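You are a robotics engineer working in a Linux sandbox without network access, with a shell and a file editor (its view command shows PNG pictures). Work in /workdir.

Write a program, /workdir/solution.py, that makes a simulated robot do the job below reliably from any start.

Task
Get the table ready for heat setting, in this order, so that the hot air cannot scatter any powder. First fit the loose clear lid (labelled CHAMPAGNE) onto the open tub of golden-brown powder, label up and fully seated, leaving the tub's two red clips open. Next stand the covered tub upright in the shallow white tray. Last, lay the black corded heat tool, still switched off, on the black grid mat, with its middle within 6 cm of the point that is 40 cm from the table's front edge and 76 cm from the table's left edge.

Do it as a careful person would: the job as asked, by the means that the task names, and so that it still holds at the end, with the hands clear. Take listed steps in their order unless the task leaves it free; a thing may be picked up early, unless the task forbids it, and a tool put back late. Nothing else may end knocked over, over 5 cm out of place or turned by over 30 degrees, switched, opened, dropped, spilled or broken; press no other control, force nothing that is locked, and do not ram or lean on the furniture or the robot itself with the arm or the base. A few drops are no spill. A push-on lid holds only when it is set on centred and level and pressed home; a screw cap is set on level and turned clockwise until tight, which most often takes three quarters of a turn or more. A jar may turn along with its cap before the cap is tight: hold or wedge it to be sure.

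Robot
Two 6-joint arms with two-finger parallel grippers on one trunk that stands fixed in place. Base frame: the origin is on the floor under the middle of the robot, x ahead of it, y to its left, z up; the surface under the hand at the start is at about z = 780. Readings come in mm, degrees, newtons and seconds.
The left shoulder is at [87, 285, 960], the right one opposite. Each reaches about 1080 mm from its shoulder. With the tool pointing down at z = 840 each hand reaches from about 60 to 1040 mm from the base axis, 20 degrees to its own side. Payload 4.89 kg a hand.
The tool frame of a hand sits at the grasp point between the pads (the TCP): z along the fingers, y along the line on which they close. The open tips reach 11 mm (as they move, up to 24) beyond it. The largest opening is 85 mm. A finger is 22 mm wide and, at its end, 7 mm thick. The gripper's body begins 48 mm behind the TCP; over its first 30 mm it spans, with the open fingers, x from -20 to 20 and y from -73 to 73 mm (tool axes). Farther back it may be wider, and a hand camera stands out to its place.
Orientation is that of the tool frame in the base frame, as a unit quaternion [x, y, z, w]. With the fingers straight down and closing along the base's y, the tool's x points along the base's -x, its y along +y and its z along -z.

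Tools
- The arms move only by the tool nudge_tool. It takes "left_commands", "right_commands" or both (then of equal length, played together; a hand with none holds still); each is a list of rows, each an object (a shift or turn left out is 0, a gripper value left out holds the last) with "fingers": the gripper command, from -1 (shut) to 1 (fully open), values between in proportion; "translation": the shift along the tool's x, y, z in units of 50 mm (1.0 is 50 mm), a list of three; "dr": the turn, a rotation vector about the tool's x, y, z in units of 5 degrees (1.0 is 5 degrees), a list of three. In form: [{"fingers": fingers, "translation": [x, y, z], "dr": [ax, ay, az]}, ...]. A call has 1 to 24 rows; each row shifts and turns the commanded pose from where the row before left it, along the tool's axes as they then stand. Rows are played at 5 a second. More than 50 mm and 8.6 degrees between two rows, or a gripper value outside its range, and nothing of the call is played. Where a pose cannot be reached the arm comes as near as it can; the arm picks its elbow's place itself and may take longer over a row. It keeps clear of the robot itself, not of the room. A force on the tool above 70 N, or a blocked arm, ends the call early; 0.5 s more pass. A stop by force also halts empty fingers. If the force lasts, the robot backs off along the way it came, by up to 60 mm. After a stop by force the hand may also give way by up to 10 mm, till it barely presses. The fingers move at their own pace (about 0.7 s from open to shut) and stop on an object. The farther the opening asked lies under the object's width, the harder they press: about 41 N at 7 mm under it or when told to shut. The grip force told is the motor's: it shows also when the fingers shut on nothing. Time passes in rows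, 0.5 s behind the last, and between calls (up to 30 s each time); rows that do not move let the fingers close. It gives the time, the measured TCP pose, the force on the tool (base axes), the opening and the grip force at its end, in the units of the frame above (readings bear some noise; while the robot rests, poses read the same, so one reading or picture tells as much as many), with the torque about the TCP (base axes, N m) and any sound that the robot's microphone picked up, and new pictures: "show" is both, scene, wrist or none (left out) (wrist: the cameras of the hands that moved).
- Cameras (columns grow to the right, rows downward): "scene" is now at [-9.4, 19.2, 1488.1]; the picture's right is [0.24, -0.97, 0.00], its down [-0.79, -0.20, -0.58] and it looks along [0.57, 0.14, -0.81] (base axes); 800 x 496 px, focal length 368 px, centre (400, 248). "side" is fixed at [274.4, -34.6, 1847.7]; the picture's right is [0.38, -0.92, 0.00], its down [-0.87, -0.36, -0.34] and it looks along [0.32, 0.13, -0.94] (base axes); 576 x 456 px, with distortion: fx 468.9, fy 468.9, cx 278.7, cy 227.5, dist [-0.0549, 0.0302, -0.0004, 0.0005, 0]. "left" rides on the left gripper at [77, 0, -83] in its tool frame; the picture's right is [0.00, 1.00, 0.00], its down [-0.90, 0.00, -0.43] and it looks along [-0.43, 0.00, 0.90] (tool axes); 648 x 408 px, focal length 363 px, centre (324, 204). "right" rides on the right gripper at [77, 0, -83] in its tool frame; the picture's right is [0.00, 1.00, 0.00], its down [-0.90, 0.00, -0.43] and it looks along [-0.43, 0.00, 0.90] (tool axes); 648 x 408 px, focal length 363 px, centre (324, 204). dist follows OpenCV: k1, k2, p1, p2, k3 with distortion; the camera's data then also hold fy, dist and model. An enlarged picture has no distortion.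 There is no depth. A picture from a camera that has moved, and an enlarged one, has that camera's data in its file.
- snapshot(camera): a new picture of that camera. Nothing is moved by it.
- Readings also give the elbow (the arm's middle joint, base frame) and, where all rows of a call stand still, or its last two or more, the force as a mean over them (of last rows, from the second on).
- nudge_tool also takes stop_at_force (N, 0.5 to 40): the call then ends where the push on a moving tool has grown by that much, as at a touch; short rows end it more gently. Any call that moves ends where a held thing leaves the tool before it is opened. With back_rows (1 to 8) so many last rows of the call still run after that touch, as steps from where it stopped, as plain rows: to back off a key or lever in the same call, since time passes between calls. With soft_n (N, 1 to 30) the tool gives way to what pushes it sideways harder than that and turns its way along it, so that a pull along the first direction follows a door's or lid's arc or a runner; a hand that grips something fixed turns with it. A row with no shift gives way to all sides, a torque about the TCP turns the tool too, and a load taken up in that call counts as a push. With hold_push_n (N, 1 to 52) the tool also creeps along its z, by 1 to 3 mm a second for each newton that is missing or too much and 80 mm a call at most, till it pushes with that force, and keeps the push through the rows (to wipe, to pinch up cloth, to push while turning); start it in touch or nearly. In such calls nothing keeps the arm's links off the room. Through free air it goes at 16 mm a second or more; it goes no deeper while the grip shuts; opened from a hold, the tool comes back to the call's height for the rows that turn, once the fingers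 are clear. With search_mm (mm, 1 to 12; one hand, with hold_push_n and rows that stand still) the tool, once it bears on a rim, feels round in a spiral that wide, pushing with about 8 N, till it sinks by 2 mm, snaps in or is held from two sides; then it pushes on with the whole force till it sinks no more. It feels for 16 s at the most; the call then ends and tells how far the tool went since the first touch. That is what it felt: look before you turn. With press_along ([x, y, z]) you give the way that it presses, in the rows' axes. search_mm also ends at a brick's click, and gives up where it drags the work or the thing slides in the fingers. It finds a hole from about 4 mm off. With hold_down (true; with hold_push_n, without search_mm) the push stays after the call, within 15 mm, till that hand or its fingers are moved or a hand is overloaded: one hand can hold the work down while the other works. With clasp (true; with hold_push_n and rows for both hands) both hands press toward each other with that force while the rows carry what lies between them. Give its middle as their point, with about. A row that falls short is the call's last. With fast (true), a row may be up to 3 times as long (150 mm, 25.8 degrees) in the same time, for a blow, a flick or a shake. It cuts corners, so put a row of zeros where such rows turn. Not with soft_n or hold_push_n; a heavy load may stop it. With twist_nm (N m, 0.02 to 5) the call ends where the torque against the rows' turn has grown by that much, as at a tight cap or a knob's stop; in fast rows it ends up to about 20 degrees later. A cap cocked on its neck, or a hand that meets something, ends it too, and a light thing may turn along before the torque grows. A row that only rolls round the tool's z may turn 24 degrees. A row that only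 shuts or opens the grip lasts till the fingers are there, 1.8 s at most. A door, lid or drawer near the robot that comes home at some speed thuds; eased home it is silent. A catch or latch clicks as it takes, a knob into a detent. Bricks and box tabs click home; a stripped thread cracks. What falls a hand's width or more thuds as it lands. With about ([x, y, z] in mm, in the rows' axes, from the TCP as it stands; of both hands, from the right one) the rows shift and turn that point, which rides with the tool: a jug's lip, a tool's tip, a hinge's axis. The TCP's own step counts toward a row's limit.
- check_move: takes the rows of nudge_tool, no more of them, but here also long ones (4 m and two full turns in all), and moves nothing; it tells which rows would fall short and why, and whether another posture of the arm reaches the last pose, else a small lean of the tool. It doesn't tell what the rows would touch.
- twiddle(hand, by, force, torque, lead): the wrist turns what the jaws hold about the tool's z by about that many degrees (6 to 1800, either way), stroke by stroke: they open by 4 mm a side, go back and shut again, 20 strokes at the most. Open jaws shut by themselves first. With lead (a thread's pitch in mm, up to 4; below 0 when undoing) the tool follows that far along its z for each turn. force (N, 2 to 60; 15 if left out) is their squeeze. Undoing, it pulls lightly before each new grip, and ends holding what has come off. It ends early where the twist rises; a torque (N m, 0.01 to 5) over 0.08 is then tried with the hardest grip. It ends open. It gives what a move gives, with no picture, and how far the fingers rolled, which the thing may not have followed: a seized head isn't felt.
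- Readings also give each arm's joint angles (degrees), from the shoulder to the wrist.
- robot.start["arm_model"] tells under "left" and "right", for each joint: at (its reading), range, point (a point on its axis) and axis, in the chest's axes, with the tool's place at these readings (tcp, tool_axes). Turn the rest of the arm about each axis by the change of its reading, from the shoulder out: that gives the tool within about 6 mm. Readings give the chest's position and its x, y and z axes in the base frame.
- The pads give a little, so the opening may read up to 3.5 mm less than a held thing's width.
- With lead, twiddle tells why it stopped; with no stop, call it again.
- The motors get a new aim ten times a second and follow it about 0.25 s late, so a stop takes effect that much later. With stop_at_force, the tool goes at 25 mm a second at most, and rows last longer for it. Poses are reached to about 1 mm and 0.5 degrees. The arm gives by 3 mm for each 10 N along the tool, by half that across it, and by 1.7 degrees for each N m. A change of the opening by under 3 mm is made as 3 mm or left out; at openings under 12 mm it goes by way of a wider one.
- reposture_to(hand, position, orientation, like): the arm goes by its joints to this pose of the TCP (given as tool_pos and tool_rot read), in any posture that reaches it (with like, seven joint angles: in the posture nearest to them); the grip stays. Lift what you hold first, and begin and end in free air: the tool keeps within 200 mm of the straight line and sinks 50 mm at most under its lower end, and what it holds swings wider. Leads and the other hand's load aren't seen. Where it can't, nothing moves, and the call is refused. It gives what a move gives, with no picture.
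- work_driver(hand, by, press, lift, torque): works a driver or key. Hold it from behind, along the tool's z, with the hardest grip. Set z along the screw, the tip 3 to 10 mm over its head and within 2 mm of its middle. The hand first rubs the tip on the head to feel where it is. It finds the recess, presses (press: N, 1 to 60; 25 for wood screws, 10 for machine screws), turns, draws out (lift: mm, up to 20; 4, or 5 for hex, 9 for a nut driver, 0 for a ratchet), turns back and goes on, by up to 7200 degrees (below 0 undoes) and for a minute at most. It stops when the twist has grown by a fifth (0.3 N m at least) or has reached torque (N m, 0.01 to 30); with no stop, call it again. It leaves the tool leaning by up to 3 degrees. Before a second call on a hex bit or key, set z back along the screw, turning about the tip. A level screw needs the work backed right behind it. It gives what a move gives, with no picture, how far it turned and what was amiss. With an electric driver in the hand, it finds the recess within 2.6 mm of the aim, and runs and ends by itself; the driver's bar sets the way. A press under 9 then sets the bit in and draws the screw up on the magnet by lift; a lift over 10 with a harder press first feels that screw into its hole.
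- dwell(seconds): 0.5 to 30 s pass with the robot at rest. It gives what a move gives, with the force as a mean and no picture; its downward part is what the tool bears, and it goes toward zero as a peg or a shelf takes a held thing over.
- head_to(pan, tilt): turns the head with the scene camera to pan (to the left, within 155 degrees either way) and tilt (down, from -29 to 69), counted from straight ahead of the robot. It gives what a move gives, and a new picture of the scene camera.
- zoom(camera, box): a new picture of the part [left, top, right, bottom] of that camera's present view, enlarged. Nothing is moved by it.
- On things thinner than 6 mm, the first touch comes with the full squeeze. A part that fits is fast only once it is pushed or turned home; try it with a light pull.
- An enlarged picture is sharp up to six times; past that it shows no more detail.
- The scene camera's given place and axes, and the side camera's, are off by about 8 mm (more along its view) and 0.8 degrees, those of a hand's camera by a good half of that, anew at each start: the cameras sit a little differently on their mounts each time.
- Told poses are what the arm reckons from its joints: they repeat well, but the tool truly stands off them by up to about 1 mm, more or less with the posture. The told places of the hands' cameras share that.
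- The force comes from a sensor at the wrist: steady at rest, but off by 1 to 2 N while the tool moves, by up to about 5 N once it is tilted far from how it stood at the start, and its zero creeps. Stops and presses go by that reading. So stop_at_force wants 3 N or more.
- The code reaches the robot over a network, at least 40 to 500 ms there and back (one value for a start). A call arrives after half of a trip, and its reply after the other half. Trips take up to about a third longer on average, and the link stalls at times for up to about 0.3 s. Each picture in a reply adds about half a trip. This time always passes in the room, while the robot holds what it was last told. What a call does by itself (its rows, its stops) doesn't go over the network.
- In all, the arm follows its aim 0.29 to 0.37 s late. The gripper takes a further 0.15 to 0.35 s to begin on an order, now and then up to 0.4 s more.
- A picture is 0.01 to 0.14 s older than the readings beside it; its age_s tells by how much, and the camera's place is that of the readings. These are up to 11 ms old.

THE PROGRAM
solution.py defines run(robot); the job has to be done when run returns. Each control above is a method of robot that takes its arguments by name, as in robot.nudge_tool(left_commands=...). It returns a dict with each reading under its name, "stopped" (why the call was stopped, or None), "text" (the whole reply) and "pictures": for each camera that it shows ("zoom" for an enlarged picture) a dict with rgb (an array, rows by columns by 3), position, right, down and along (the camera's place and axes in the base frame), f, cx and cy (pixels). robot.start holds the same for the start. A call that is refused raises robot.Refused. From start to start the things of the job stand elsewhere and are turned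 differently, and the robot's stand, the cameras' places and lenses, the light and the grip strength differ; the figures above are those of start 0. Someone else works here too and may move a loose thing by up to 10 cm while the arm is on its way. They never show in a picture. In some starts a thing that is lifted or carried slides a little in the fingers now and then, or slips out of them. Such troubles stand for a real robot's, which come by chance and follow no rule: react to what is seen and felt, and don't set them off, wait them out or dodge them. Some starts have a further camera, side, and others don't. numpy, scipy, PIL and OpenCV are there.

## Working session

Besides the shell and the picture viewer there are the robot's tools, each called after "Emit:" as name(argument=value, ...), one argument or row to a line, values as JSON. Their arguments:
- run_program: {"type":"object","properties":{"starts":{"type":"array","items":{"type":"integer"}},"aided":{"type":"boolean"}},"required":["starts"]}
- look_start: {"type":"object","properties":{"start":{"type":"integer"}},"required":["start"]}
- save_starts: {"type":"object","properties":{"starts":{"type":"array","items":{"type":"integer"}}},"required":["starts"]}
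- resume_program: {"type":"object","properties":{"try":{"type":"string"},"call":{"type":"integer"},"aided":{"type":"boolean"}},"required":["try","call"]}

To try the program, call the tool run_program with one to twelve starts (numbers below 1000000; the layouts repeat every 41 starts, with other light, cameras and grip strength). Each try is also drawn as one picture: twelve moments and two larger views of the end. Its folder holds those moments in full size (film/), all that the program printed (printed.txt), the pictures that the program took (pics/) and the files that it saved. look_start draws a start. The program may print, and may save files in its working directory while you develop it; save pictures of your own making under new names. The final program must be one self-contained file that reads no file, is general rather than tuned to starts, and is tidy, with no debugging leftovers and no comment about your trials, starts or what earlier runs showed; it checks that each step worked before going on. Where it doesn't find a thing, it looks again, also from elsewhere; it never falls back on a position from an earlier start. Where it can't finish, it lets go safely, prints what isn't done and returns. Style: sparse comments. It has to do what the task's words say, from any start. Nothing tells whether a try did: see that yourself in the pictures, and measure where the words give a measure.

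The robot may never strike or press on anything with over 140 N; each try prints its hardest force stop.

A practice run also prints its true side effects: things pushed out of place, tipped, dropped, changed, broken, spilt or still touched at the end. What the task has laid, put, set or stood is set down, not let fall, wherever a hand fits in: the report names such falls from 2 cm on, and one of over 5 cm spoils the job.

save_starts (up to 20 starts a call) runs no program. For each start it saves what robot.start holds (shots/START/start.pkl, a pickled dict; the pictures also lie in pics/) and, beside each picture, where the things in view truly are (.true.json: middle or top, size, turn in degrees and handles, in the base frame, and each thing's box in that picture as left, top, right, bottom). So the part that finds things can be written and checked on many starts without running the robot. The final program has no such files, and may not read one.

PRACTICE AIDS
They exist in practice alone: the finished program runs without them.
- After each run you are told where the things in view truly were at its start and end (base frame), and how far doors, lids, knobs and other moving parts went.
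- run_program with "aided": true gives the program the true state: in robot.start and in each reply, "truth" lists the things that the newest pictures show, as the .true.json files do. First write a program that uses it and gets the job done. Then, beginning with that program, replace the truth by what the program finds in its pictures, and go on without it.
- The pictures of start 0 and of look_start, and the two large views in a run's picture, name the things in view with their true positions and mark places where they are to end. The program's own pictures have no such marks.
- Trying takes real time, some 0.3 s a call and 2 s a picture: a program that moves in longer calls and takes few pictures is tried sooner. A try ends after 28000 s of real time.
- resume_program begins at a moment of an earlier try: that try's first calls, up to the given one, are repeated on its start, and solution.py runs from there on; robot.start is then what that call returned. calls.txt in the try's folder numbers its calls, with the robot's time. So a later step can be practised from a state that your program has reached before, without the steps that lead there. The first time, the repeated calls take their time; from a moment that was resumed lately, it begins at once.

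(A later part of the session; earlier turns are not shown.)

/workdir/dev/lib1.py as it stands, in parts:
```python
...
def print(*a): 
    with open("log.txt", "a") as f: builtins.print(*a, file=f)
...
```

View /workdir/runs/020_start4103/film.png

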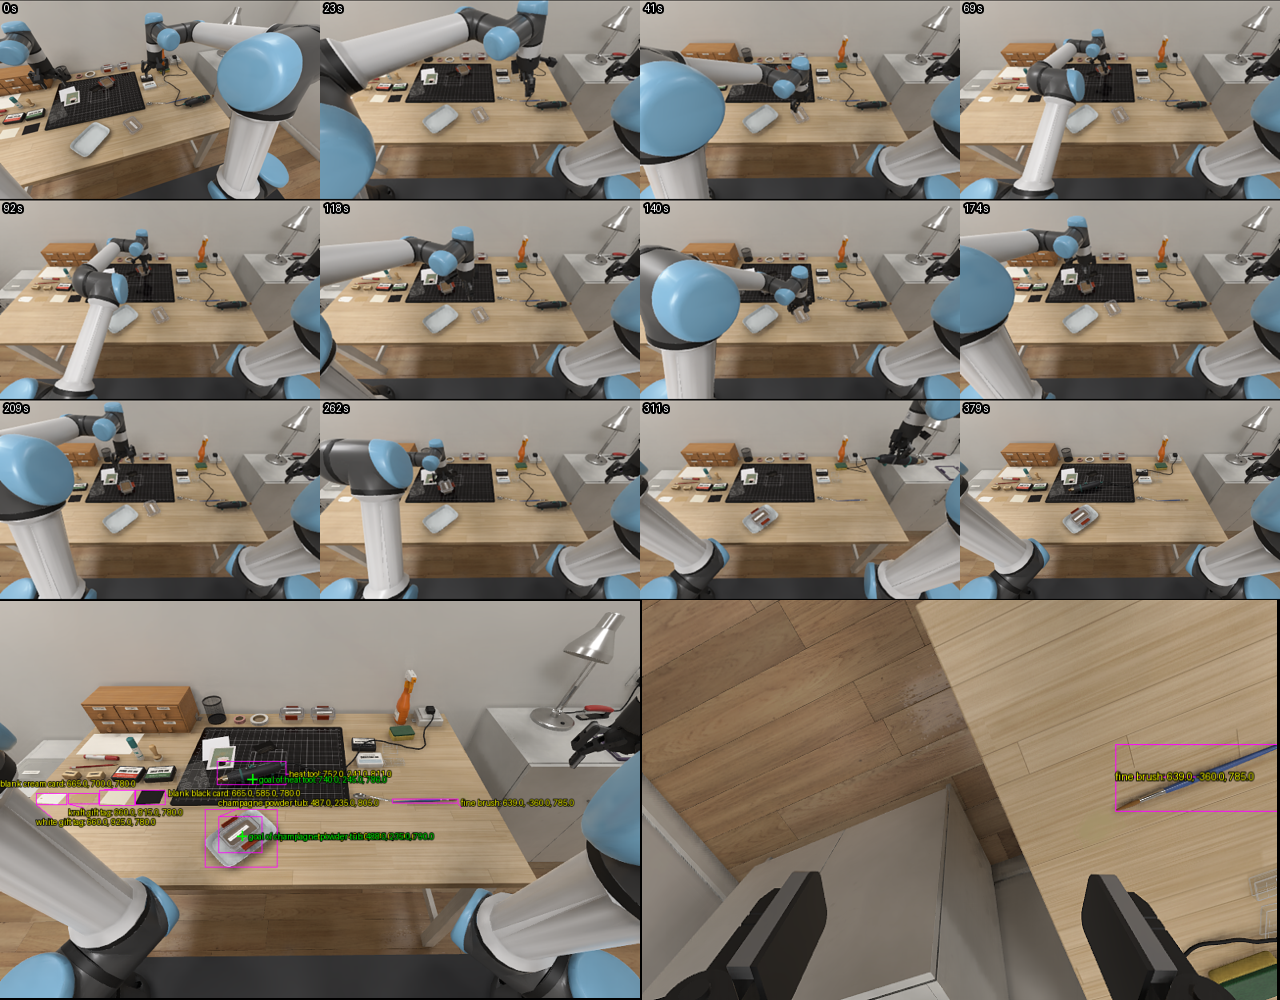

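```bash
cd /workdir && ls runs/020_start4103/pics | grep png | tr '\n' ' '; echo; ls runs/020_start4110/pics | grep png | tr '\n' ' '; echo; cat runs/020_start4110/pics/$(ls runs/020_start4110/pics | grep json | tail -3 | head -1); cmp solution.py runs/020_start4103/solution.py && echo same
```

```text
000_left.png 000_right.png 000_scene.png 000_side.png 004_scene.png 005_left.png 006_right.png 008_left.png 009_zoom.png 010_zoom.png 012_zoom.png 013_zoom.png 016_left.png 019_left.png 020_zoom.png 023_left.png 027_left.png 031_left.png 035_left.png 036_zoom.png 039_left.png 042_left.png 052_left.png 053_zoom.png 056_left.png 058_left.png 061_left.png 076_left.png 079_left.png 083_left.png 084_zoom.png 085_zoom.png 088_left.png 089_zoom.png 092_left.png 097_left.png 099_left.png 105_left.png 106_zoom.png 108_left.png 112_left.png 115_left.png 116_zoom.png 120_left.png 124_left.png 127_left.png 134_left.png 135_zoom.png 137_left.png 140_left.png 144_left.png 145_zoom.png 148_left.png 153_left.png 158_left.png 159_zoom.png 162_left.png 165_left.png 168_left.png 169_zoom.png 172_left.png 178_left.png 180_left.png 186_left.png 197_left.png 199_left.png 200_zoom.png 202_left.png 204_left.png 209_left.png 211_left.png 215_left.png 222_left.png 223_zoom.png 225_left.png 229_right.png 232_right.png 249_left.png 251_left.png 255_left.png 269_left.png 
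000_left.png 000_right.png 000_scene.png 000_side.png 004_scene.png 005_left.png 006_right.png 008_left.png 009_zoom.png 011_zoom.png 012_zoom.png 013_zoom.png 017_left.png 020_left.png 021_zoom.png 024_left.png 028_left.png 032_left.png 036_left.png 037_zoom.png 039_left.png 043_left.png 046_left.png 047_zoom.png 051_left.png 056_left.png 058_left.png 065_left.png 077_left.png 080_left.png 081_zoom.png 083_left.png 086_left.png 092_left.png 094_left.png 099_left.png 106_left.png 107_zoom.png 110_left.png 113_right.png 117_right.png 134_left.png 137_left.png 153_left.png 
{"position": [647.7, 70.0, 1107.8], "right": [0.5075, 0.8617, 0.0016], "down": [0.7776, -0.4587, 0.4301], "along": [0.3713, -0.217, -0.9028], "f": 362.9, "cx": 324.0, "cy": 204.0, "age_s": 0.091}same
```

```bash
cd /workdir && mkdir -p v && python3 - <<'EOF'
import glob,os,cv2,numpy as np
def tile(p,t,w=400,h=252):
    im=cv2.resize(cv2.imread(p),(w,h),interpolation=cv2.INTER_AREA); cv2.putText(im,t,(4,16),0,0.55,(0,0,0),3); cv2.putText(im,t,(4,16),0,0.55,(0,255,255),1); return im
def sheet(ts,c):
    while len(ts)%c: ts.append(np.zeros_like(ts[0]))
    return np.vstack([np.hstack(ts[i:i+c]) for i in range(0,len(ts),c)])
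A=[];B=[]
for d in sorted(glob.glob('runs/020_*')):
    ps=sorted(glob.glob(d+'/pics/*.png')); z=[p for p in ps if 'zoom' in p][-1]
    A.append(tile(z,d[-4:]+' '+os.path.basename(z)[:3])); B.append(tile(ps[-1],d[-4:]+' '+os.path.basename(ps[-1])[:3]))
cv2.imwrite('v/final_lids.png',sheet(A,4)); cv2.imwrite('v/final_tools.png',sheet(B,4))
ps=[p for p in sorted(glob.glob('runs/020_start4103/pics/*left.png')) if 39<=int(os.path.basename(p)[:3])<=215]
cv2.imwrite('v/s4103.png',sheet([tile(p,os.path.basename(p)[:3],270,170) for p in ps],6))
EOF
```

```text
(no output)
```

View /workdir/v/final_lids.png

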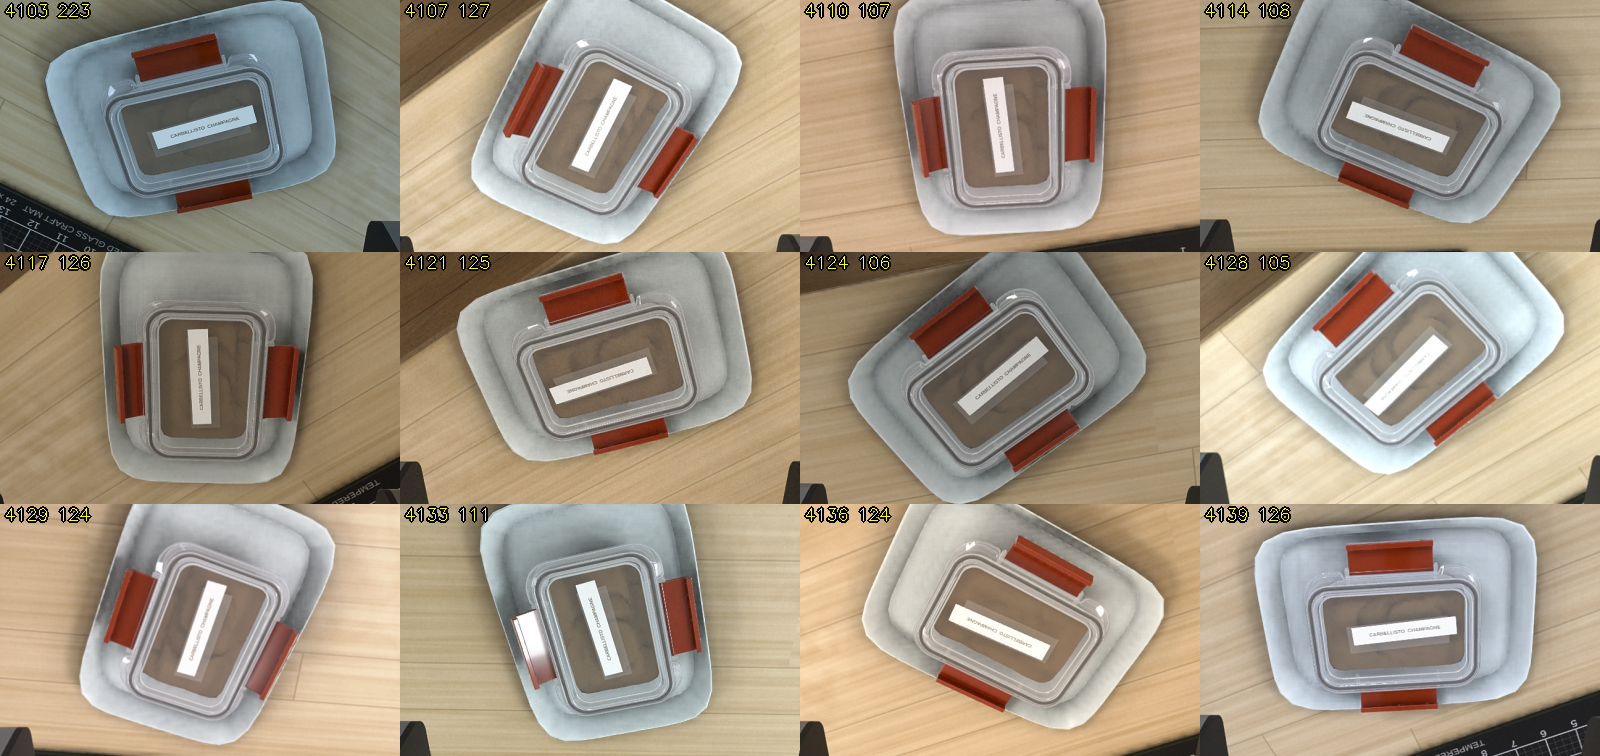

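View /workdir/v/final_tools.png

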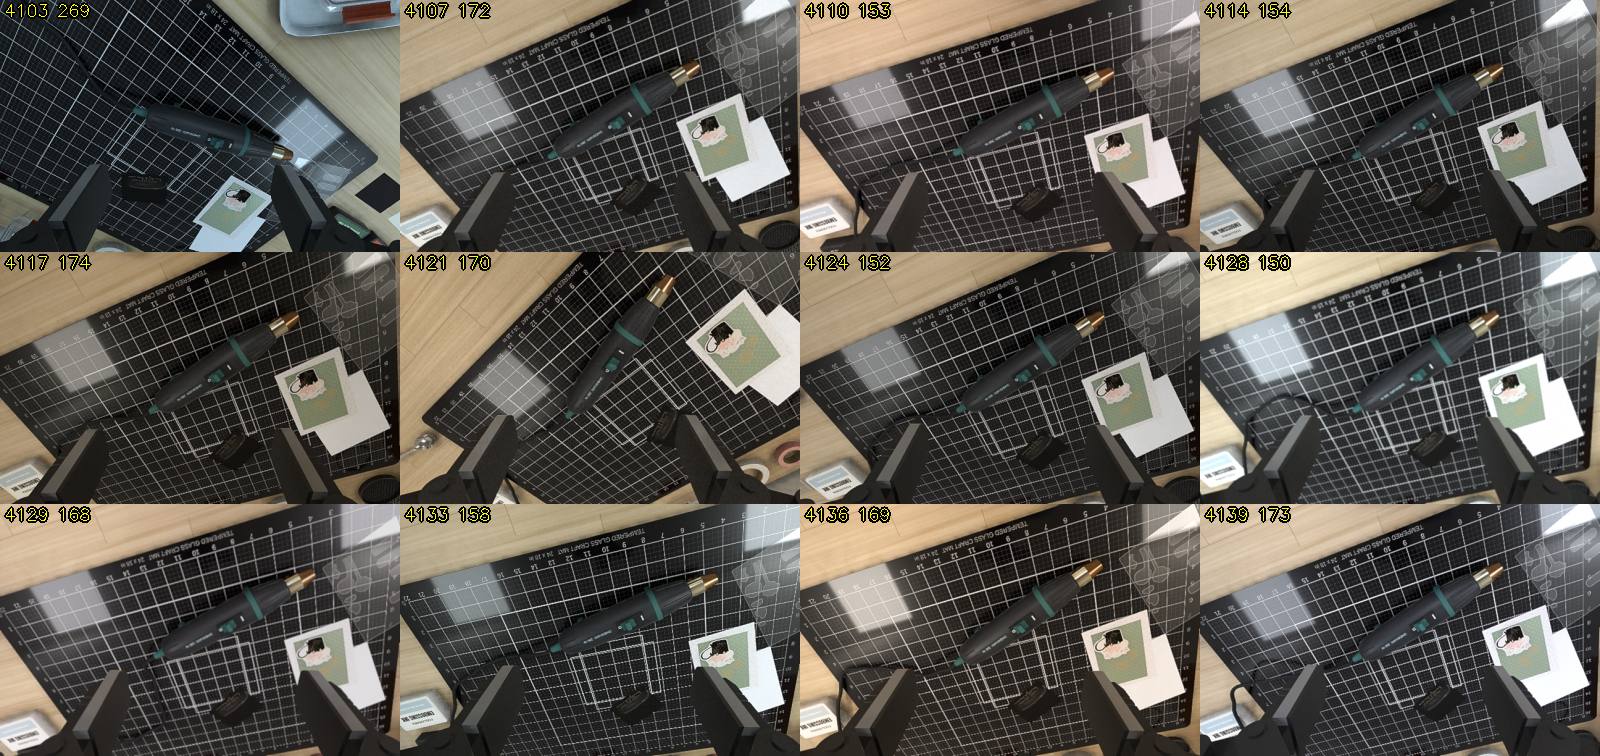

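View /workdir/v/s4103.png

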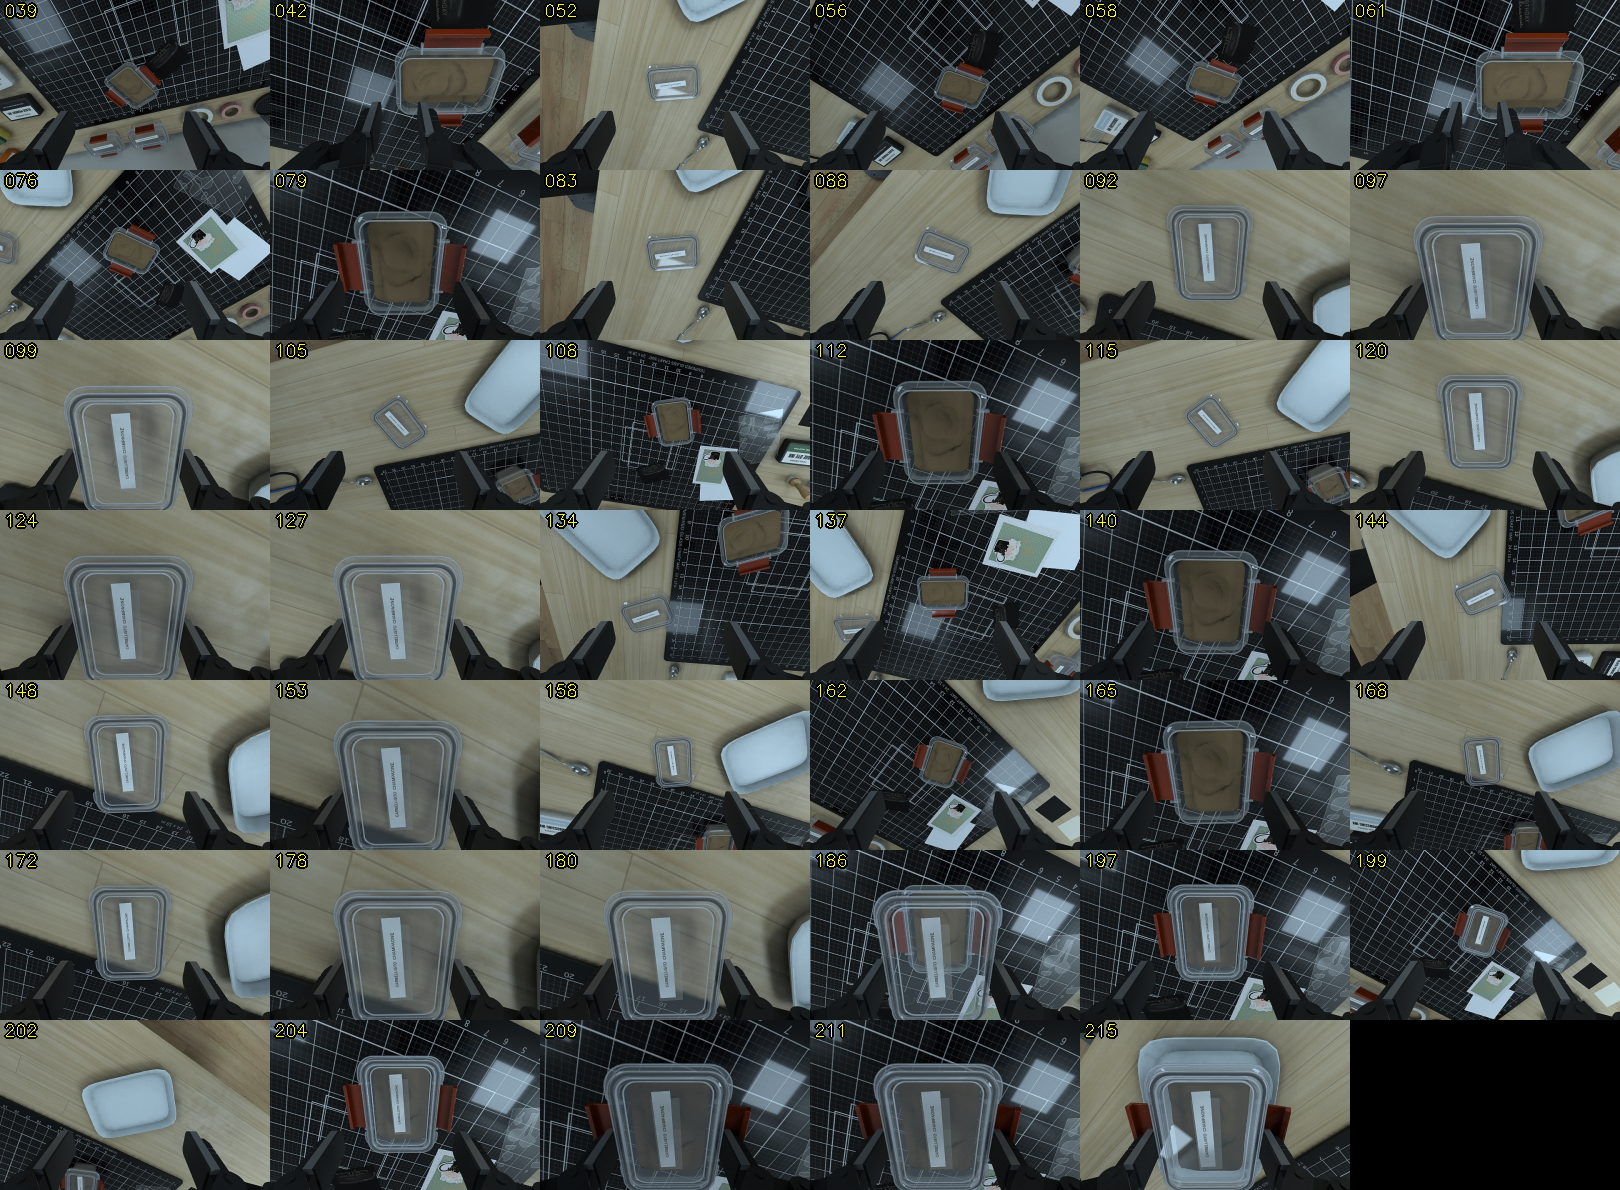

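```bash
cd /workdir && python3 - <<'EOF'
import glob,os,cv2,numpy as np
for d in sorted(glob.glob('runs/020_*')):
    s=''
    for l in open(d+'/calls.txt'):
        p=l.split(); s+={'nudge_tool':'n','snapshot':'S','zoom':'z','head_to':'H'}.get(p[3],'?')
    print(d[-4:],s)
def tile(p,t,w=400,h=252):
    im=cv2.resize(cv2.imread(p),(w,h),interpolation=cv2.INTER_AREA); cv2.putText(im,t,(4,16),0,0.55,(0,0,0),3); cv2.putText(im,t,(4,16),0,0.55,(0,255,255),1); return im
def sheet(ts,c):
    while len(ts)%c: ts.append(np.zeros_like(ts[0]))
    return np.vstack([np.hstack(ts[i:i+c]) for i in range(0,len(ts),c)])
ps=[p for p in sorted(glob.glob('runs/020_start4121/pics/*.png')) if 18<=int(os.path.basename(p)[:3]) and 'zoom' not in p]
cv2.imwrite('v/s4121.png',sheet([tile(p,os.path.basename(p)[:3],270,170) for p in ps],6))
EOF
awk '{printf "%s:%s:%s ", $1,$2,substr($4,1,1)}' runs/020_start4103/calls.txt | fold -w 200
```

```text
4103 nnHSSnSzzzznSnSznSnnSnnSnnSznSnnSnnnnnnnSznSnSnnSnnnnnnnnnnSnnSnnSzznSznnSnnnSnSnnnnSznSnnSnnSznnSnnnSnSnnnnnSznSnnSnnSznnSnnnSnnnnSznSnnSnnSznnSnnnnSnSnnnnSnnnnnnnnnSnSznSnSnnnSnSnnnSnnnnnSznSnnSnnSnnnnnnnnnnnnnnSnSnnSnnnnnnnnnnnnSn
4107 nnHSSnSzzzznnSnSznSnnSnnSnnSznSnnSnnnnnnnnnnSnnSnnSznnSnnnSnSnnnnSnnnnnnnnnnSnSznSnSnnnnSnSnnnSnnnnnSznSnnSnnSnnnnnnnnnnnnnSnnSnnnnnnnnnnnnSn
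4110 nnHSSnSzzzznnSnSznSnnSnnSnnSznSnnSnnSznnSnnnSnSnnnnSnnnnnnnnnSnSznSnSnnnnSnSnnnSnnnnnSznSnnSnnSnnnnnnnnnnnnnSnnSnnnnnnnnnnnnSn
4114 nnHSSnSzzzznnSnSznSnnSnnSnnSznSnnSnnSznnSnnnSnSnnnnSnnnnnnnnnnSnSznSnSnnnSnSnnnnSnnnnnSznSnnSnnSnnnnnnnnnnnnnSnnSnnnnnnnnnnnnSn
4117 nnHSSnSzzzznSnSznSnnSnnSnnSznSnnSnnnnnnnnnnSnnSnnSznnSnnnnSnSnnnnSnnnnnnnnnnSnSznSnSnnnSnSnnnSnnnnnSznSnnSnnSnnnnnnnnnnnnnSnSnnSnnnnnnnnnnnnSn
4121 nnHSSnSzzzznnSnSznSnnSnnSnnSznSnnSnnSznnSnnnSnSnnnnSnnnnnnnnnnSnSznSnSnnnSnnnnSznSnSnnnSnSnnnSnnnnnSznSnnSnnSnnnnnnnnnnnnnSnnSnnnnnnnnnnnnSn
4124 nnHSSnSzzzznSnSznSnnSnnSnnSznSnnSnnSznnSnnnnSnSnnnnSnnnnnnnnnSnSznSnSnnnSnSnnnSnnnnnSznSnnSnnSnnnnnnnnnnnnnSnnSnnnnnnnnnnnnSn
4128 nnHSSnSzzzznSnSznSnSnnSnnSznSnnSnnSznnSnnnSnSnnnnSnnnnnnnnnSnSznSnSnnnSnSnnnSnnnnnSznSnnSnnSnnnnnnnnnnnnnSnnSnnnnnnnnnnnnSnn
4129 nnHSSnSzzzznSnSznSnnSnnSnnSznSnnSnnnnnnnnnnSnnSnnSznnSnnnSnSnnnnSnnnnnnnnnnSnSznSnSnnnSnSnnnSnnnnnSznSnnSnnSnnnnnnnnnnnnnSnnSnnnnnnnnnnnnSn
4133 nnHSSnSzzzznSnSznSnnSnnSnnSznSnSnnSnnSznnSnnnSnSnnnnSnnnnnnnnnSnSznSnSnnnSnSnnnSnnnnnSznSnnSnnSnnnnnnnnnnnnnSnSnnSnnnnnnnnnnnnSn
4136 nnHSSnSzzzznSnSznSnnSnnSnnSznSnnSnnnnnnnnnnSnnSnnSznnSnnnSnSnnnnSnnnnnnnnSnSznSnnSnnnnSnSnnnSnnnnnSznSnnSnnSnnnnnnnnnnnnnSnnSnnnnnnnnnnnnSnn
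4139 nnHSSnSzzzznSnSznSnnSnnSnnSznSnnSnnnnnnnnnnSnnSnnSznnSnnnnSnSnnnnSnnnnnnnnnnSnSznSnSnnnnSnSnnnSnnnnnSznSnnnSnnSnnnnnnnnnnnnnnSnnSnnnnnnnnnnnnSn
1:4.0:n 2:6.8:n 3:8.1:h 4:8.2:s 5:8.3:s 6:10.6:n 7:10.6:s 8:12.2:z 9:13.4:z 10:14.4:z 11:16.2:z 12:22.6:n 13:22.7:s 14:28.4:n 15:28.5:s 16:28.7:z 17:34.0:n 18:34.1:s 19:41.1:n 20:42.0:n 21:42.0:s 22:4
8.5:n 23:49.4:n 24:49.5:s 25:52.5:n 26:55.1:n 27:55.2:s 28:55.4:z 29:60.7:n 30:60.8:s 31:63.3:n 32:65.5:n 33:65.6:s 34:69.2:n 35:70.7:n 36:72.5:n 37:73.8:n 38:74.7:n 39:76.5:n 40:79.2:n 41:79.3:s 42:7
9.5:z 43:83.9:n 44:84.0:s 45:85.2:n 46:85.3:s 47:86.9:n 48:88.6:n 49:88.6:s 50:92.2:n 51:93.9:n 52:95.5:n 53:97.6:n 54:100.8:n 55:103.9:n 56:105.2:n 57:106.3:n 58:108.1:n 59:109.6:n 60:109.7:s 61:112.
4:n 62:113.3:n 63:113.3:s 64:114.4:n 65:117.6:n 66:117.7:s 67:118.0:z 68:120.3:z 69:123.8:n 70:123.9:s 71:124.1:z 72:128.6:n 73:129.4:n 74:129.5:s 75:132.4:n 76:134.3:n 77:135.8:n 78:135.8:s 79:137.5:
n 80:137.6:s 81:138.5:n 82:139.8:n 83:140.9:n 84:142.7:n 85:142.8:s 86:143.0:z 87:147.0:n 88:147.1:s 89:148.7:n 90:149.7:n 91:149.7:s 92:150.8:n 93:153.4:n 94:153.4:s 95:153.6:z 96:157.1:n 97:158.1:n 
98:158.2:s 99:160.7:n 100:162.5:n 101:163.8:n 102:163.8:s 103:165.6:n 104:165.6:s 105:166.6:n 106:168.4:n 107:169.7:n 108:170.8:n 109:174.5:n 110:174.5:s 111:174.8:z 112:178.0:n 113:178.0:s 114:181.4:
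n 115:182.3:n 116:182.4:s 117:183.4:n 118:187.1:n 119:187.1:s 120:187.4:z 121:193.3:n 122:194.2:n 123:194.2:s 124:196.8:n 125:198.5:n 126:199.7:n 127:199.9:s 128:201.4:n 129:202.7:n 130:204.0:n 131:20
5.4:n 132:205.5:s 133:205.7:z 134:209.4:n 135:209.5:s 136:211.1:n 137:212.0:n 138:212.1:s 139:213.1:n 140:215.3:n 141:215.4:s 142:215.7:z 143:219.4:n 144:220.3:n 145:220.3:s 146:223.4:n 147:224.4:n 14
8:226.2:n 149:227.3:n 150:227.4:s 151:229.1:n 152:229.2:s 153:230.1:n 154:231.7:n 155:233.0:n 156:235.3:n 157:235.3:s 158:237.4:n 159:238.2:n 160:240.7:n 161:243.8:n 162:244.6:n 163:246.1:n 164:247.2:
n 165:248.0:n 166:248.9:n 167:249.0:s 168:252.1:n 169:252.2:s 170:252.4:z 171:256.2:n 172:256.3:s 173:258.8:n 174:258.8:s 175:261.6:n 176:263.4:n 177:264.7:n 178:264.7:s 179:266.2:n 180:266.3:s 181:26
7.2:n 182:270.7:n 183:273.8:n 184:273.8:s 185:275.0:n 186:279.3:n 187:280.5:n 188:281.6:n 189:284.5:n 190:284.5:s 191:284.7:z 192:289.7:n 193:289.7:s 194:295.2:n 195:297.9:n 196:297.9:s 197:299.6:n 19
8:301.5:n 199:301.5:s 200:302.5:n 201:305.2:n 202:306.6:n 203:308.3:n 204:311.4:n 205:317.3:n 206:321.0:n 207:324.3:n 208:325.6:n 209:326.8:n 210:328.1:n 211:332.1:n 212:333.0:n 213:338.3:n 214:338.4:
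s 215:339.6:n 216:339.6:s 217:342.1:n 218:345.6:n 219:345.6:s 220:346.6:n 221:349.4:n 222:350.9:n 223:352.6:n 224:355.6:n 225:357.9:n 226:361.6:n 227:365.8:n 228:367.0:n 229:368.3:n 230:369.8:n 231:37
3.6:n 232:373.7:s 233:378.9:n 
```

View /workdir/v/s4121.png

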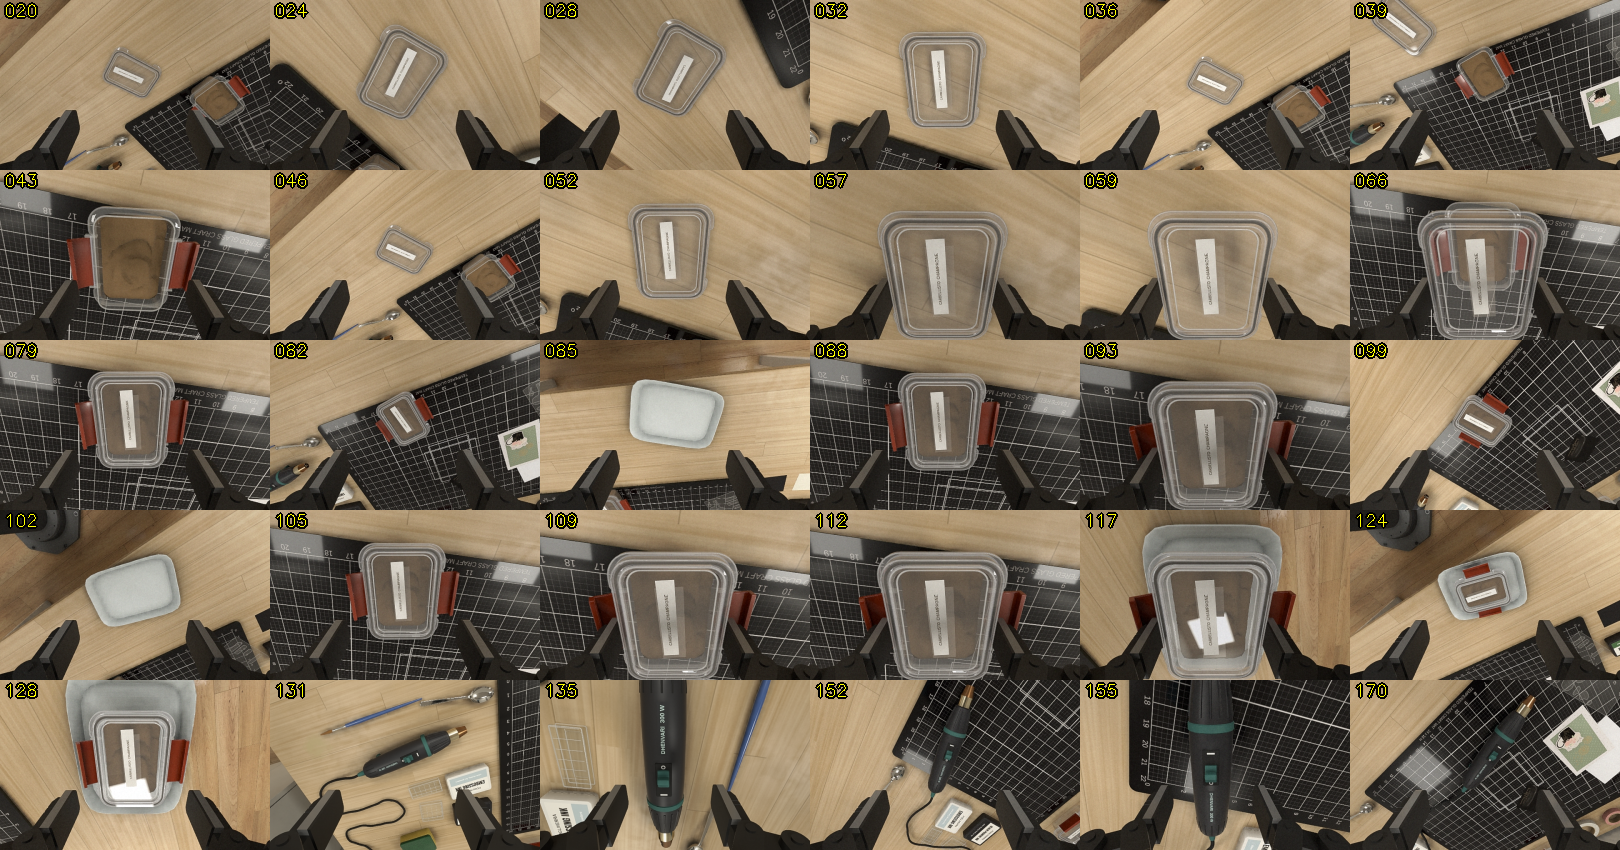

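```bash
cd /workdir && cp solution.py solution_final.py && printf 'def run(robot):\n    s = robot.start\n    print(s.get("stopped"), s.get("left_tool_pos"), s.get("left_opening"), s.get("left_gripper_force"))\n    print(s.get("text", "")[:300])\n' > solution.py && sed -n 68,80p runs/020_start4121/calls.txt
```

```text
68 117.1 s snapshot
69 120.0 s nudge_tool
70 120.2 s snapshot
71 123.4 s nudge_tool
72 125.2 s nudge_tool
73 126.6 s nudge_tool
74 126.8 s snapshot
75 128.5 s nudge_tool
76 129.9 s nudge_tool
77 130.9 s nudge_tool
78 133.3 s nudge_tool
79 133.5 s snapshot
80 133.9 s zoom
```

Emit:
resume_program(
  try="020_start4121",
  call=75,
)

```text
start 4121: the program ran to its end; ended at 129 s after 0 calls; force stops 0; side effects: none; picture: runs/021_start4121/film.png
truly, at the start (base frame, mm): champagne powder tub middle [720.0, 169.0, 807.0], turned 99.0 degrees; powder catch tray middle [464.0, 381.0, 791.0], turned -106.0 degrees; heat tool middle [775.0, -251.0, 805.0], turned -82.0 degrees; glass mat top [790.0, 295.0, 786.0], turned -90.0 degrees; powder spoon middle [700.0, -135.0, 787.0], turned 82.0 degrees; champagne tub lid middle [570.0, 50.0, 786.0], turned -65.0 degrees; heat tool switch middle [776.0, -254.0, 835.0], slid to 0.0 (shut 0.0, open 8.0); right clip middle [712.0, 221.0, 816.0], turned to 96.0 degrees (shut 0.0, open 95.0); fine brush middle [685.0, -310.0, 785.0], turned -88.0 degrees; thank you stamp middle [750.0, 519.0, 788.0], turned -90.0 degrees; big dandelion stamp middle [779.0, 469.0, 788.0], turned -90.0 degrees; love stamp middle [768.0, 527.0, 788.0], turned -90.0 degrees; second dandelion stamp middle [780.0, 488.0, 788.0], turned -90.0 degrees; left clip middle [728.0, 119.0, 822.0], turned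 to 62.0 degrees (shut 0.0, open 95.0); clear stamp sheet middle [808.0, 517.0, 786.0], turned -66.0 degrees; blank black card middle [715.0, 635.0, 780.0], its own corners [[680.0, 674.0, 780.0], [684.0, 592.0, 780.0], [750.0, 596.0, 780.0], [746.0, 678.0, 780.0]], 100% lying open
truly, at the end (base frame, mm): champagne powder tub middle [720.0, 167.0, 807.0], turned 98.0 degrees; powder catch tray middle [464.0, 381.0, 791.0], turned -106.0 degrees; heat tool middle [775.0, -251.0, 805.0], turned -82.0 degrees; glass mat top [790.0, 295.0, 786.0], turned -90.0 degrees; champagne tub lid middle [720.0, 167.0, 825.0], turned -82.0 degrees; left clip middle [727.0, 116.0, 822.0], turned to 63.3 degrees (shut 0.0, open 95.0); right clip middle [713.0, 219.0, 816.0], turned to 96.1 degrees (shut 0.0, open 95.0); black birthday card middle [981.0, 270.0, 786.0], its own corners [[931.0, 288.0, 786.0], [974.0, 218.0, 786.0], [1030.0, 252.0, 786.0], [987.0, 322.0, 786.0]], 100% lying open; powder spoon middle [700.0, -135.0, 787.0], turned 82.0 degrees; flower mug sticker middle [892.0, 418.0, 788.0], turned -90.0 degrees; big dandelion stamp middle [779.0, 469.0, 788.0], turned -90.0 degrees; second dandelion stamp middle [780.0, 488.0, 788.0], turned -90.0 degrees; green dandelion panel middle [921.0, 431.0, 787.0], its own corners [[861.0, 465.0, 787.0], [867.0, 388.0, 787.0], [981.0, 397.0, 787.0], [975.0, 474.0, 787.0]], 100% lying open; floral paper panel middle [919.0, 433.0, 787.0], its own corners [[847.0, 474.0, 786.0], [859.0, 375.0, 786.0], [992.0, 391.0, 787.0], [980.0, 490.0, 787.0]], 100% lying open; clear ink lid middle [895.0, -135.0, 793.0], turned -86.0 degrees; clear ink pad middle [895.0, -135.0, 787.0], turned -86.0 degrees
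truly, parts that move: heat tool switch slides from 0 (shut) to 8 (open) mm: 0 at the start, 0 to 0 on the way, 0 at the end; right clip turns from 0 (shut) to 95 (open) degrees: 96 at the start, 96 to 96.1 on the way, 96.1 at the end; left clip turns from 0 (shut) to 95 (open) degrees: 62 at the start, 62 to 63.3 on the way, 63.3 at the end
stopped in row 5 (left hand): the held thing left the tool; the commanded pose is now the measured one [721.1, 168.4, 858.4] 68.5 0.0
time: 128.5
left_tool_pos: [721.1, 168.4, 858.4]
left_tool_rot: [-0.079, 0.997, 0.001, 0.003]
left_ft_force: [0.7, 1.1, -0.3]
left_moment: [-0.16, 0.1, 0.0]
left_opening: 68.5
left_gripper_force: 0.0
left_joint angles: [10.0, 37.1, 0.0, 83.5, 120.9, 90.2, 18.9]
left_elbow: [311.0, 369.1, 1299.0]
rig
```

Emit:
resume_program(
  try="020_start4103",
  call=36,
)

```text
start 4103: the program ran to its end; ended at 73 s after 0 calls; force stops 0; side effects: none; picture: runs/022_start4103/film.png
truly, at the start (base frame, mm): champagne powder tub middle [955.0, 132.0, 807.0], turned -68.0 degrees; powder catch tray middle [488.0, 235.0, 791.0], turned 135.0 degrees; heat tool middle [579.0, -472.0, 805.0], turned 94.0 degrees; glass mat top [740.0, 245.0, 786.0], turned -90.0 degrees; dandelion seed stamp middle [718.0, 406.0, 788.0], turned -90.0 degrees; big dandelion stamp middle [729.0, 419.0, 788.0], turned -90.0 degrees; powder spoon middle [650.0, -185.0, 787.0], turned 82.0 degrees; second dandelion stamp middle [730.0, 438.0, 788.0], turned -90.0 degrees; puffball stamp middle [783.0, 432.0, 788.0], turned -90.0 degrees; thank you stamp middle [700.0, 469.0, 788.0], turned -90.0 degrees; love stamp middle [718.0, 477.0, 788.0], turned -90.0 degrees; clear stamp sheet middle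 [758.0, 467.0, 786.0], turned -66.0 degrees; flower mug sticker middle [842.0, 368.0, 788.0], turned -90.0 degrees; hello stamp middle [739.0, 491.0, 788.0], turned -90.0 degrees; wish stamp middle [776.0, 501.0, 788.0], turned -90.0 degrees; floral paper panel middle [869.0, 383.0, 787.0], its own corners [[797.0, 424.0, 786.0], [809.0, 325.0, 786.0], [942.0, 341.0, 787.0], [930.0, 440.0, 787.0]], 100% lying open
truly, at the end (base frame, mm): champagne powder tub middle [951.0, 130.0, 807.0], turned -68.0 degrees; powder catch tray middle [488.0, 235.0, 791.0], turned 135.0 degrees; heat tool middle [579.0, -472.0, 805.0], turned 94.0 degrees; glass mat top [740.0, 245.0, 786.0], turned -90.0 degrees; left clip middle [932.0, 177.0, 822.0], turned to 62.0 degrees (shut 0.0, open 95.0); right clip middle [970.0, 81.0, 816.0], turned to 96.0 degrees (shut 0.0, open 95.0); black birthday card middle [931.0, 220.0, 786.0], its own corners [[881.0, 238.0, 786.0], [924.0, 168.0, 786.0], [980.0, 202.0, 786.0], [937.0, 272.0, 786.0]], 100% lying open; buttons tub left clip middle [1100.0, 120.0, 821.0], turned to -0.0 degrees (shut 0.0, open 95.0); buttons tub lid middle [1140.0, 120.0, 819.0], turned 0.0 degrees; spare tub left clip middle [1100.0, -20.0, 821.0], turned to -0.0 degrees (shut 0.0, open 95.0); buttons clip tub middle [1140.0, 120.0, 801.0], turned 0.0 degrees; spare tub lid middle [1140.0, -20.0, 819.0], turned 0.0 degrees; flower mug sticker middle [842.0, 368.0, 788.0], turned -90.0 degrees; buttons tub right clip middle [1180.0, 120.0, 821.0], turned to -0.0 degrees (shut 0.0, open 95.0); spare clip tub middle [1140.0, -20.0, 801.0], turned 0.0 degrees; green dandelion panel middle [871.0, 381.0, 787.0], its own corners [[811.0, 415.0, 787.0], [817.0,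 338.0, 787.0], [931.0, 347.0, 787.0], [925.0, 424.0, 787.0]], 100% lying open
truly, parts that move: heat tool switch slides from 0 (shut) to 8 (open) mm: 0 at the start, 0 to 0 on the way, 0 at the end; left clip turns from 0 (shut) to 95 (open) degrees: 62 at the start, 62 to 62 on the way, 62 at the end; right clip turns from 0 (shut) to 95 (open) degrees: 96 at the start, 96 to 96 on the way, 96 at the end; buttons tub left clip turns from 0 (shut) to 95 (open) degrees: -0 at the start, -0 to -0 on the way, -0 at the end; spare tub left clip turns from 0 (shut) to 95 (open) degrees: -0 at the start, -0 to -0 on the way, -0 at the end; buttons tub right clip turns from 0 (shut) to 95 (open) degrees: -0 at the start, -0 to -0 on the way, -0 at the end
stopped in row 5 (left hand): the held thing left the tool; the commanded pose is now the measured one [907.5, 112.4, 867.1] 0.0 17.5
time: 72.5
left_tool_pos: [907.5, 112.4, 867.1]
left_tool_rot: [0.561, 0.827, -0.024, 0.038]
left_ft_force: [-0.3, -0.3, -0.7]
left_moment: [0.05, -0.06, -0.01]
left_opening: 0.0
left_gripper_force: 17.5
left_joint angles: [10.2, 65.3, 0.0, 29.7, 97.9, 85.8, -57.9]
left_elbow: [439.2, 345.0, 1138.0]
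```

Emit:
resume_program(
  try="020_start4103",
  call=81,
)

```text
start 4103: the program ran to its end; ended at 139 s after 0 calls; force stops 0; side effects: powder tub/cap is still touched; picture: runs/023_start4103/film.png
truly, at the start (base frame, mm): champagne powder tub middle [955.0, 132.0, 807.0], turned -68.0 degrees; powder catch tray middle [488.0, 235.0, 791.0], turned 135.0 degrees; heat tool middle [579.0, -472.0, 805.0], turned 94.0 degrees; glass mat top [740.0, 245.0, 786.0], turned -90.0 degrees; dandelion seed stamp middle [718.0, 406.0, 788.0], turned -90.0 degrees; big dandelion stamp middle [729.0, 419.0, 788.0], turned -90.0 degrees; powder spoon middle [650.0, -185.0, 787.0], turned 82.0 degrees; second dandelion stamp middle [730.0, 438.0, 788.0], turned -90.0 degrees; puffball stamp middle [783.0, 432.0, 788.0], turned -90.0 degrees; thank you stamp middle [700.0, 469.0, 788.0], turned -90.0 degrees; love stamp middle [718.0, 477.0, 788.0], turned -90.0 degrees; clear stamp sheet middle [758.0, 467.0, 786.0], turned -66.0 degrees; flower mug sticker middle [842.0, 368.0, 788.0], turned -90.0 degrees; hello stamp middle [739.0, 491.0, 788.0], turned -90.0 degrees; wish stamp middle [776.0, 501.0, 788.0], turned -90.0 degrees; floral paper panel middle [869.0, 383.0, 787.0], its own corners [[797.0, 424.0, 786.0], [809.0, 325.0, 786.0], [942.0, 341.0, 787.0], [930.0, 440.0, 787.0]], 100% lying open
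truly, at the end (base frame, mm): champagne powder tub middle [748.0, 239.0, 807.0], turned -69.0 degrees; powder catch tray middle [488.0, 235.0, 791.0], turned 135.0 degrees; heat tool middle [579.0, -472.0, 805.0], turned 94.0 degrees; glass mat top [740.0, 245.0, 786.0], turned -90.0 degrees; champagne tub lid middle [520.0, 1.0, 820.0], turned -65.0 degrees; powder spoon middle [650.0, -185.0, 787.0], turned 82.0 degrees; right clip middle [767.0, 190.0, 816.0], turned to 96.0 degrees (shut 0.0, open 95.0); heat tool switch middle [579.0, -469.0, 835.0], slid to 0.0 (shut 0.0, open 8.0); left clip middle [730.0, 287.0, 822.0], turned to 62.0 degrees (shut 0.0, open 95.0); clear ink lid middle [845.0, -185.0, 793.0], turned -86.0 degrees; clear ink pad middle [845.0, -185.0, 787.0], turned -86.0 degrees; fine brush middle [635.0, -360.0, 785.0], turned -88.0 degrees; long acrylic block middle [835.0, -290.0, 789.0], turned -87.0 degrees; birthday stamp middle [835.0, -290.0, 781.0], turned 93.0 degrees
truly, parts that move: left clip turns from 0 (shut) to 95 (open) degrees: 62 at the start, 62 to 62 on the way, 62 at the end; right clip turns from 0 (shut) to 95 (open) degrees: 96 at the start, 96 to 96 on the way, 96 at the end; buttons tub left clip turns from 0 (shut) to 95 (open) degrees: -0 at the start, -0 to -0 on the way, -0 at the end; spare tub left clip turns from 0 (shut) to 95 (open) degrees: -0 at the start, -0 to -0 on the way, -0 at the end; buttons tub right clip turns from 0 (shut) to 95 (open) degrees: -0 at the start, -0 to -0 on the way, -0 at the end; heat tool switch slides from 0 (shut) to 8 (open) mm: 0 at the start, 0 to 0 on the way, 0 at the end
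None [518.7, -0.3, 830.2] 78.5 21.5
time: 138.5
left_tool_pos: [518.7, -0.3, 830.2]
left_tool_rot: [-0.21, 0.978, 0.001, 0.001]
left_ft_force: [-0.3, 0.0, -1.1]
left_moment: [0.01, -0.04, 0.0]
left_opening: 78.5
left_gripper_force: 21.5
left_joint angles: [30.1, 29.8, 0.0, 101.1, 130.9, 90.1, 54.4]
left_elbow: [239.2, 308.0, 1329.0]
r
```

Emit:
resume_program(
  try="020_start4103",
  call=106,
)

```text
start 4103: the program ran to its end; ended at 172 s after 0 calls; force stops 0; side effects: none; picture: runs/024_start4103/film.png
truly, at the start (base frame, mm): champagne powder tub middle [955.0, 132.0, 807.0], turned -68.0 degrees; powder catch tray middle [488.0, 235.0, 791.0], turned 135.0 degrees; heat tool middle [579.0, -472.0, 805.0], turned 94.0 degrees; glass mat top [740.0, 245.0, 786.0], turned -90.0 degrees; dandelion seed stamp middle [718.0, 406.0, 788.0], turned -90.0 degrees; big dandelion stamp middle [729.0, 419.0, 788.0], turned -90.0 degrees; powder spoon middle [650.0, -185.0, 787.0], turned 82.0 degrees; second dandelion stamp middle [730.0, 438.0, 788.0], turned -90.0 degrees; puffball stamp middle [783.0, 432.0, 788.0], turned -90.0 degrees; thank you stamp middle [700.0, 469.0, 788.0], turned -90.0 degrees; love stamp middle [718.0, 477.0, 788.0], turned -90.0 degrees; clear stamp sheet middle [758.0, 467.0, 786.0], turned -66.0 degrees; flower mug sticker middle [842.0, 368.0, 788.0], turned -90.0 degrees; hello stamp middle [739.0, 491.0, 788.0], turned -90.0 degrees; wish stamp middle [776.0, 501.0, 788.0], turned -90.0 degrees; floral paper panel middle [869.0, 383.0, 787.0], its own corners [[797.0, 424.0, 786.0], [809.0, 325.0, 786.0], [942.0, 341.0, 787.0], [930.0, 440.0, 787.0]], 100% lying open
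truly, at the end (base frame, mm): champagne powder tub middle [748.0, 239.0, 807.0], turned -69.0 degrees; powder catch tray middle [488.0, 235.0, 791.0], turned 135.0 degrees; heat tool middle [579.0, -472.0, 805.0], turned 94.0 degrees; glass mat top [740.0, 245.0, 786.0], turned -90.0 degrees; right clip middle [767.0, 190.0, 816.0], turned to 96.0 degrees (shut 0.0, open 95.0); left clip middle [730.0, 287.0, 822.0], turned to 62.0 degrees (shut 0.0, open 95.0); champagne tub lid middle [520.0, -1.0, 786.0], turned -67.0 degrees; black birthday card middle [931.0, 220.0, 786.0], its own corners [[881.0, 238.0, 786.0], [924.0, 168.0, 786.0], [980.0, 202.0, 786.0], [937.0, 272.0, 786.0]], 100% lying open; powder spoon middle [650.0, -185.0, 787.0], turned 82.0 degrees; flower mug sticker middle [842.0, 368.0, 788.0], turned -90.0 degrees; heat tool switch middle [579.0, -469.0, 835.0], slid to 0.0 (shut 0.0, open 8.0); green dandelion panel middle [871.0, 381.0, 787.0], its own corners [[811.0, 415.0, 787.0], [817.0, 338.0, 787.0], [931.0, 347.0, 787.0], [925.0, 424.0, 787.0]], 100% lying open; floral paper panel middle [869.0, 383.0, 787.0], its own corners [[797.0, 424.0, 786.0], [809.0, 325.0, 786.0], [942.0, 341.0, 787.0], [930.0, 440.0, 787.0]], 100% lying open; clear stamp sheet middle [758.0, 467.0, 786.0], turned -66.0 degrees; clear ink lid middle [845.0, -185.0, 793.0], turned -86.0 degrees; clear ink pad middle [845.0, -185.0, 787.0], turned -86.0 degrees
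truly, parts that move: right clip turns from 0 (shut) to 95 (open) degrees: 96 at the start, 96 to 96 on the way, 96 at the end; heat tool switch slides from 0 (shut) to 8 (open) mm: 0 at the start, 0 to 0 on the way, 0 at the end; left clip turns from 0 (shut) to 95 (open) degrees: 62 at the start, 62 to 62 on the way, 62 at the end
None [653.4, 136.7, 842.7] 68.4 0.1
time: 172.1
left_tool_pos: [653.4, 136.7, 842.7]
left_tool_rot: [-0.186, 0.983, 0.001, -0.004]
left_ft_force: [-0.3, -0.8, -0.5]
left_moment: [0.12, -0.05, 0.0]
left_opening: 68.4
left_gripper_force: 0.1
left_joint angles: [13.7, 32.7, 0.0, 93.6, 125.9, 89.9, 35.1]
left_elbow: [281.2, 359.0, 1318.0]
```

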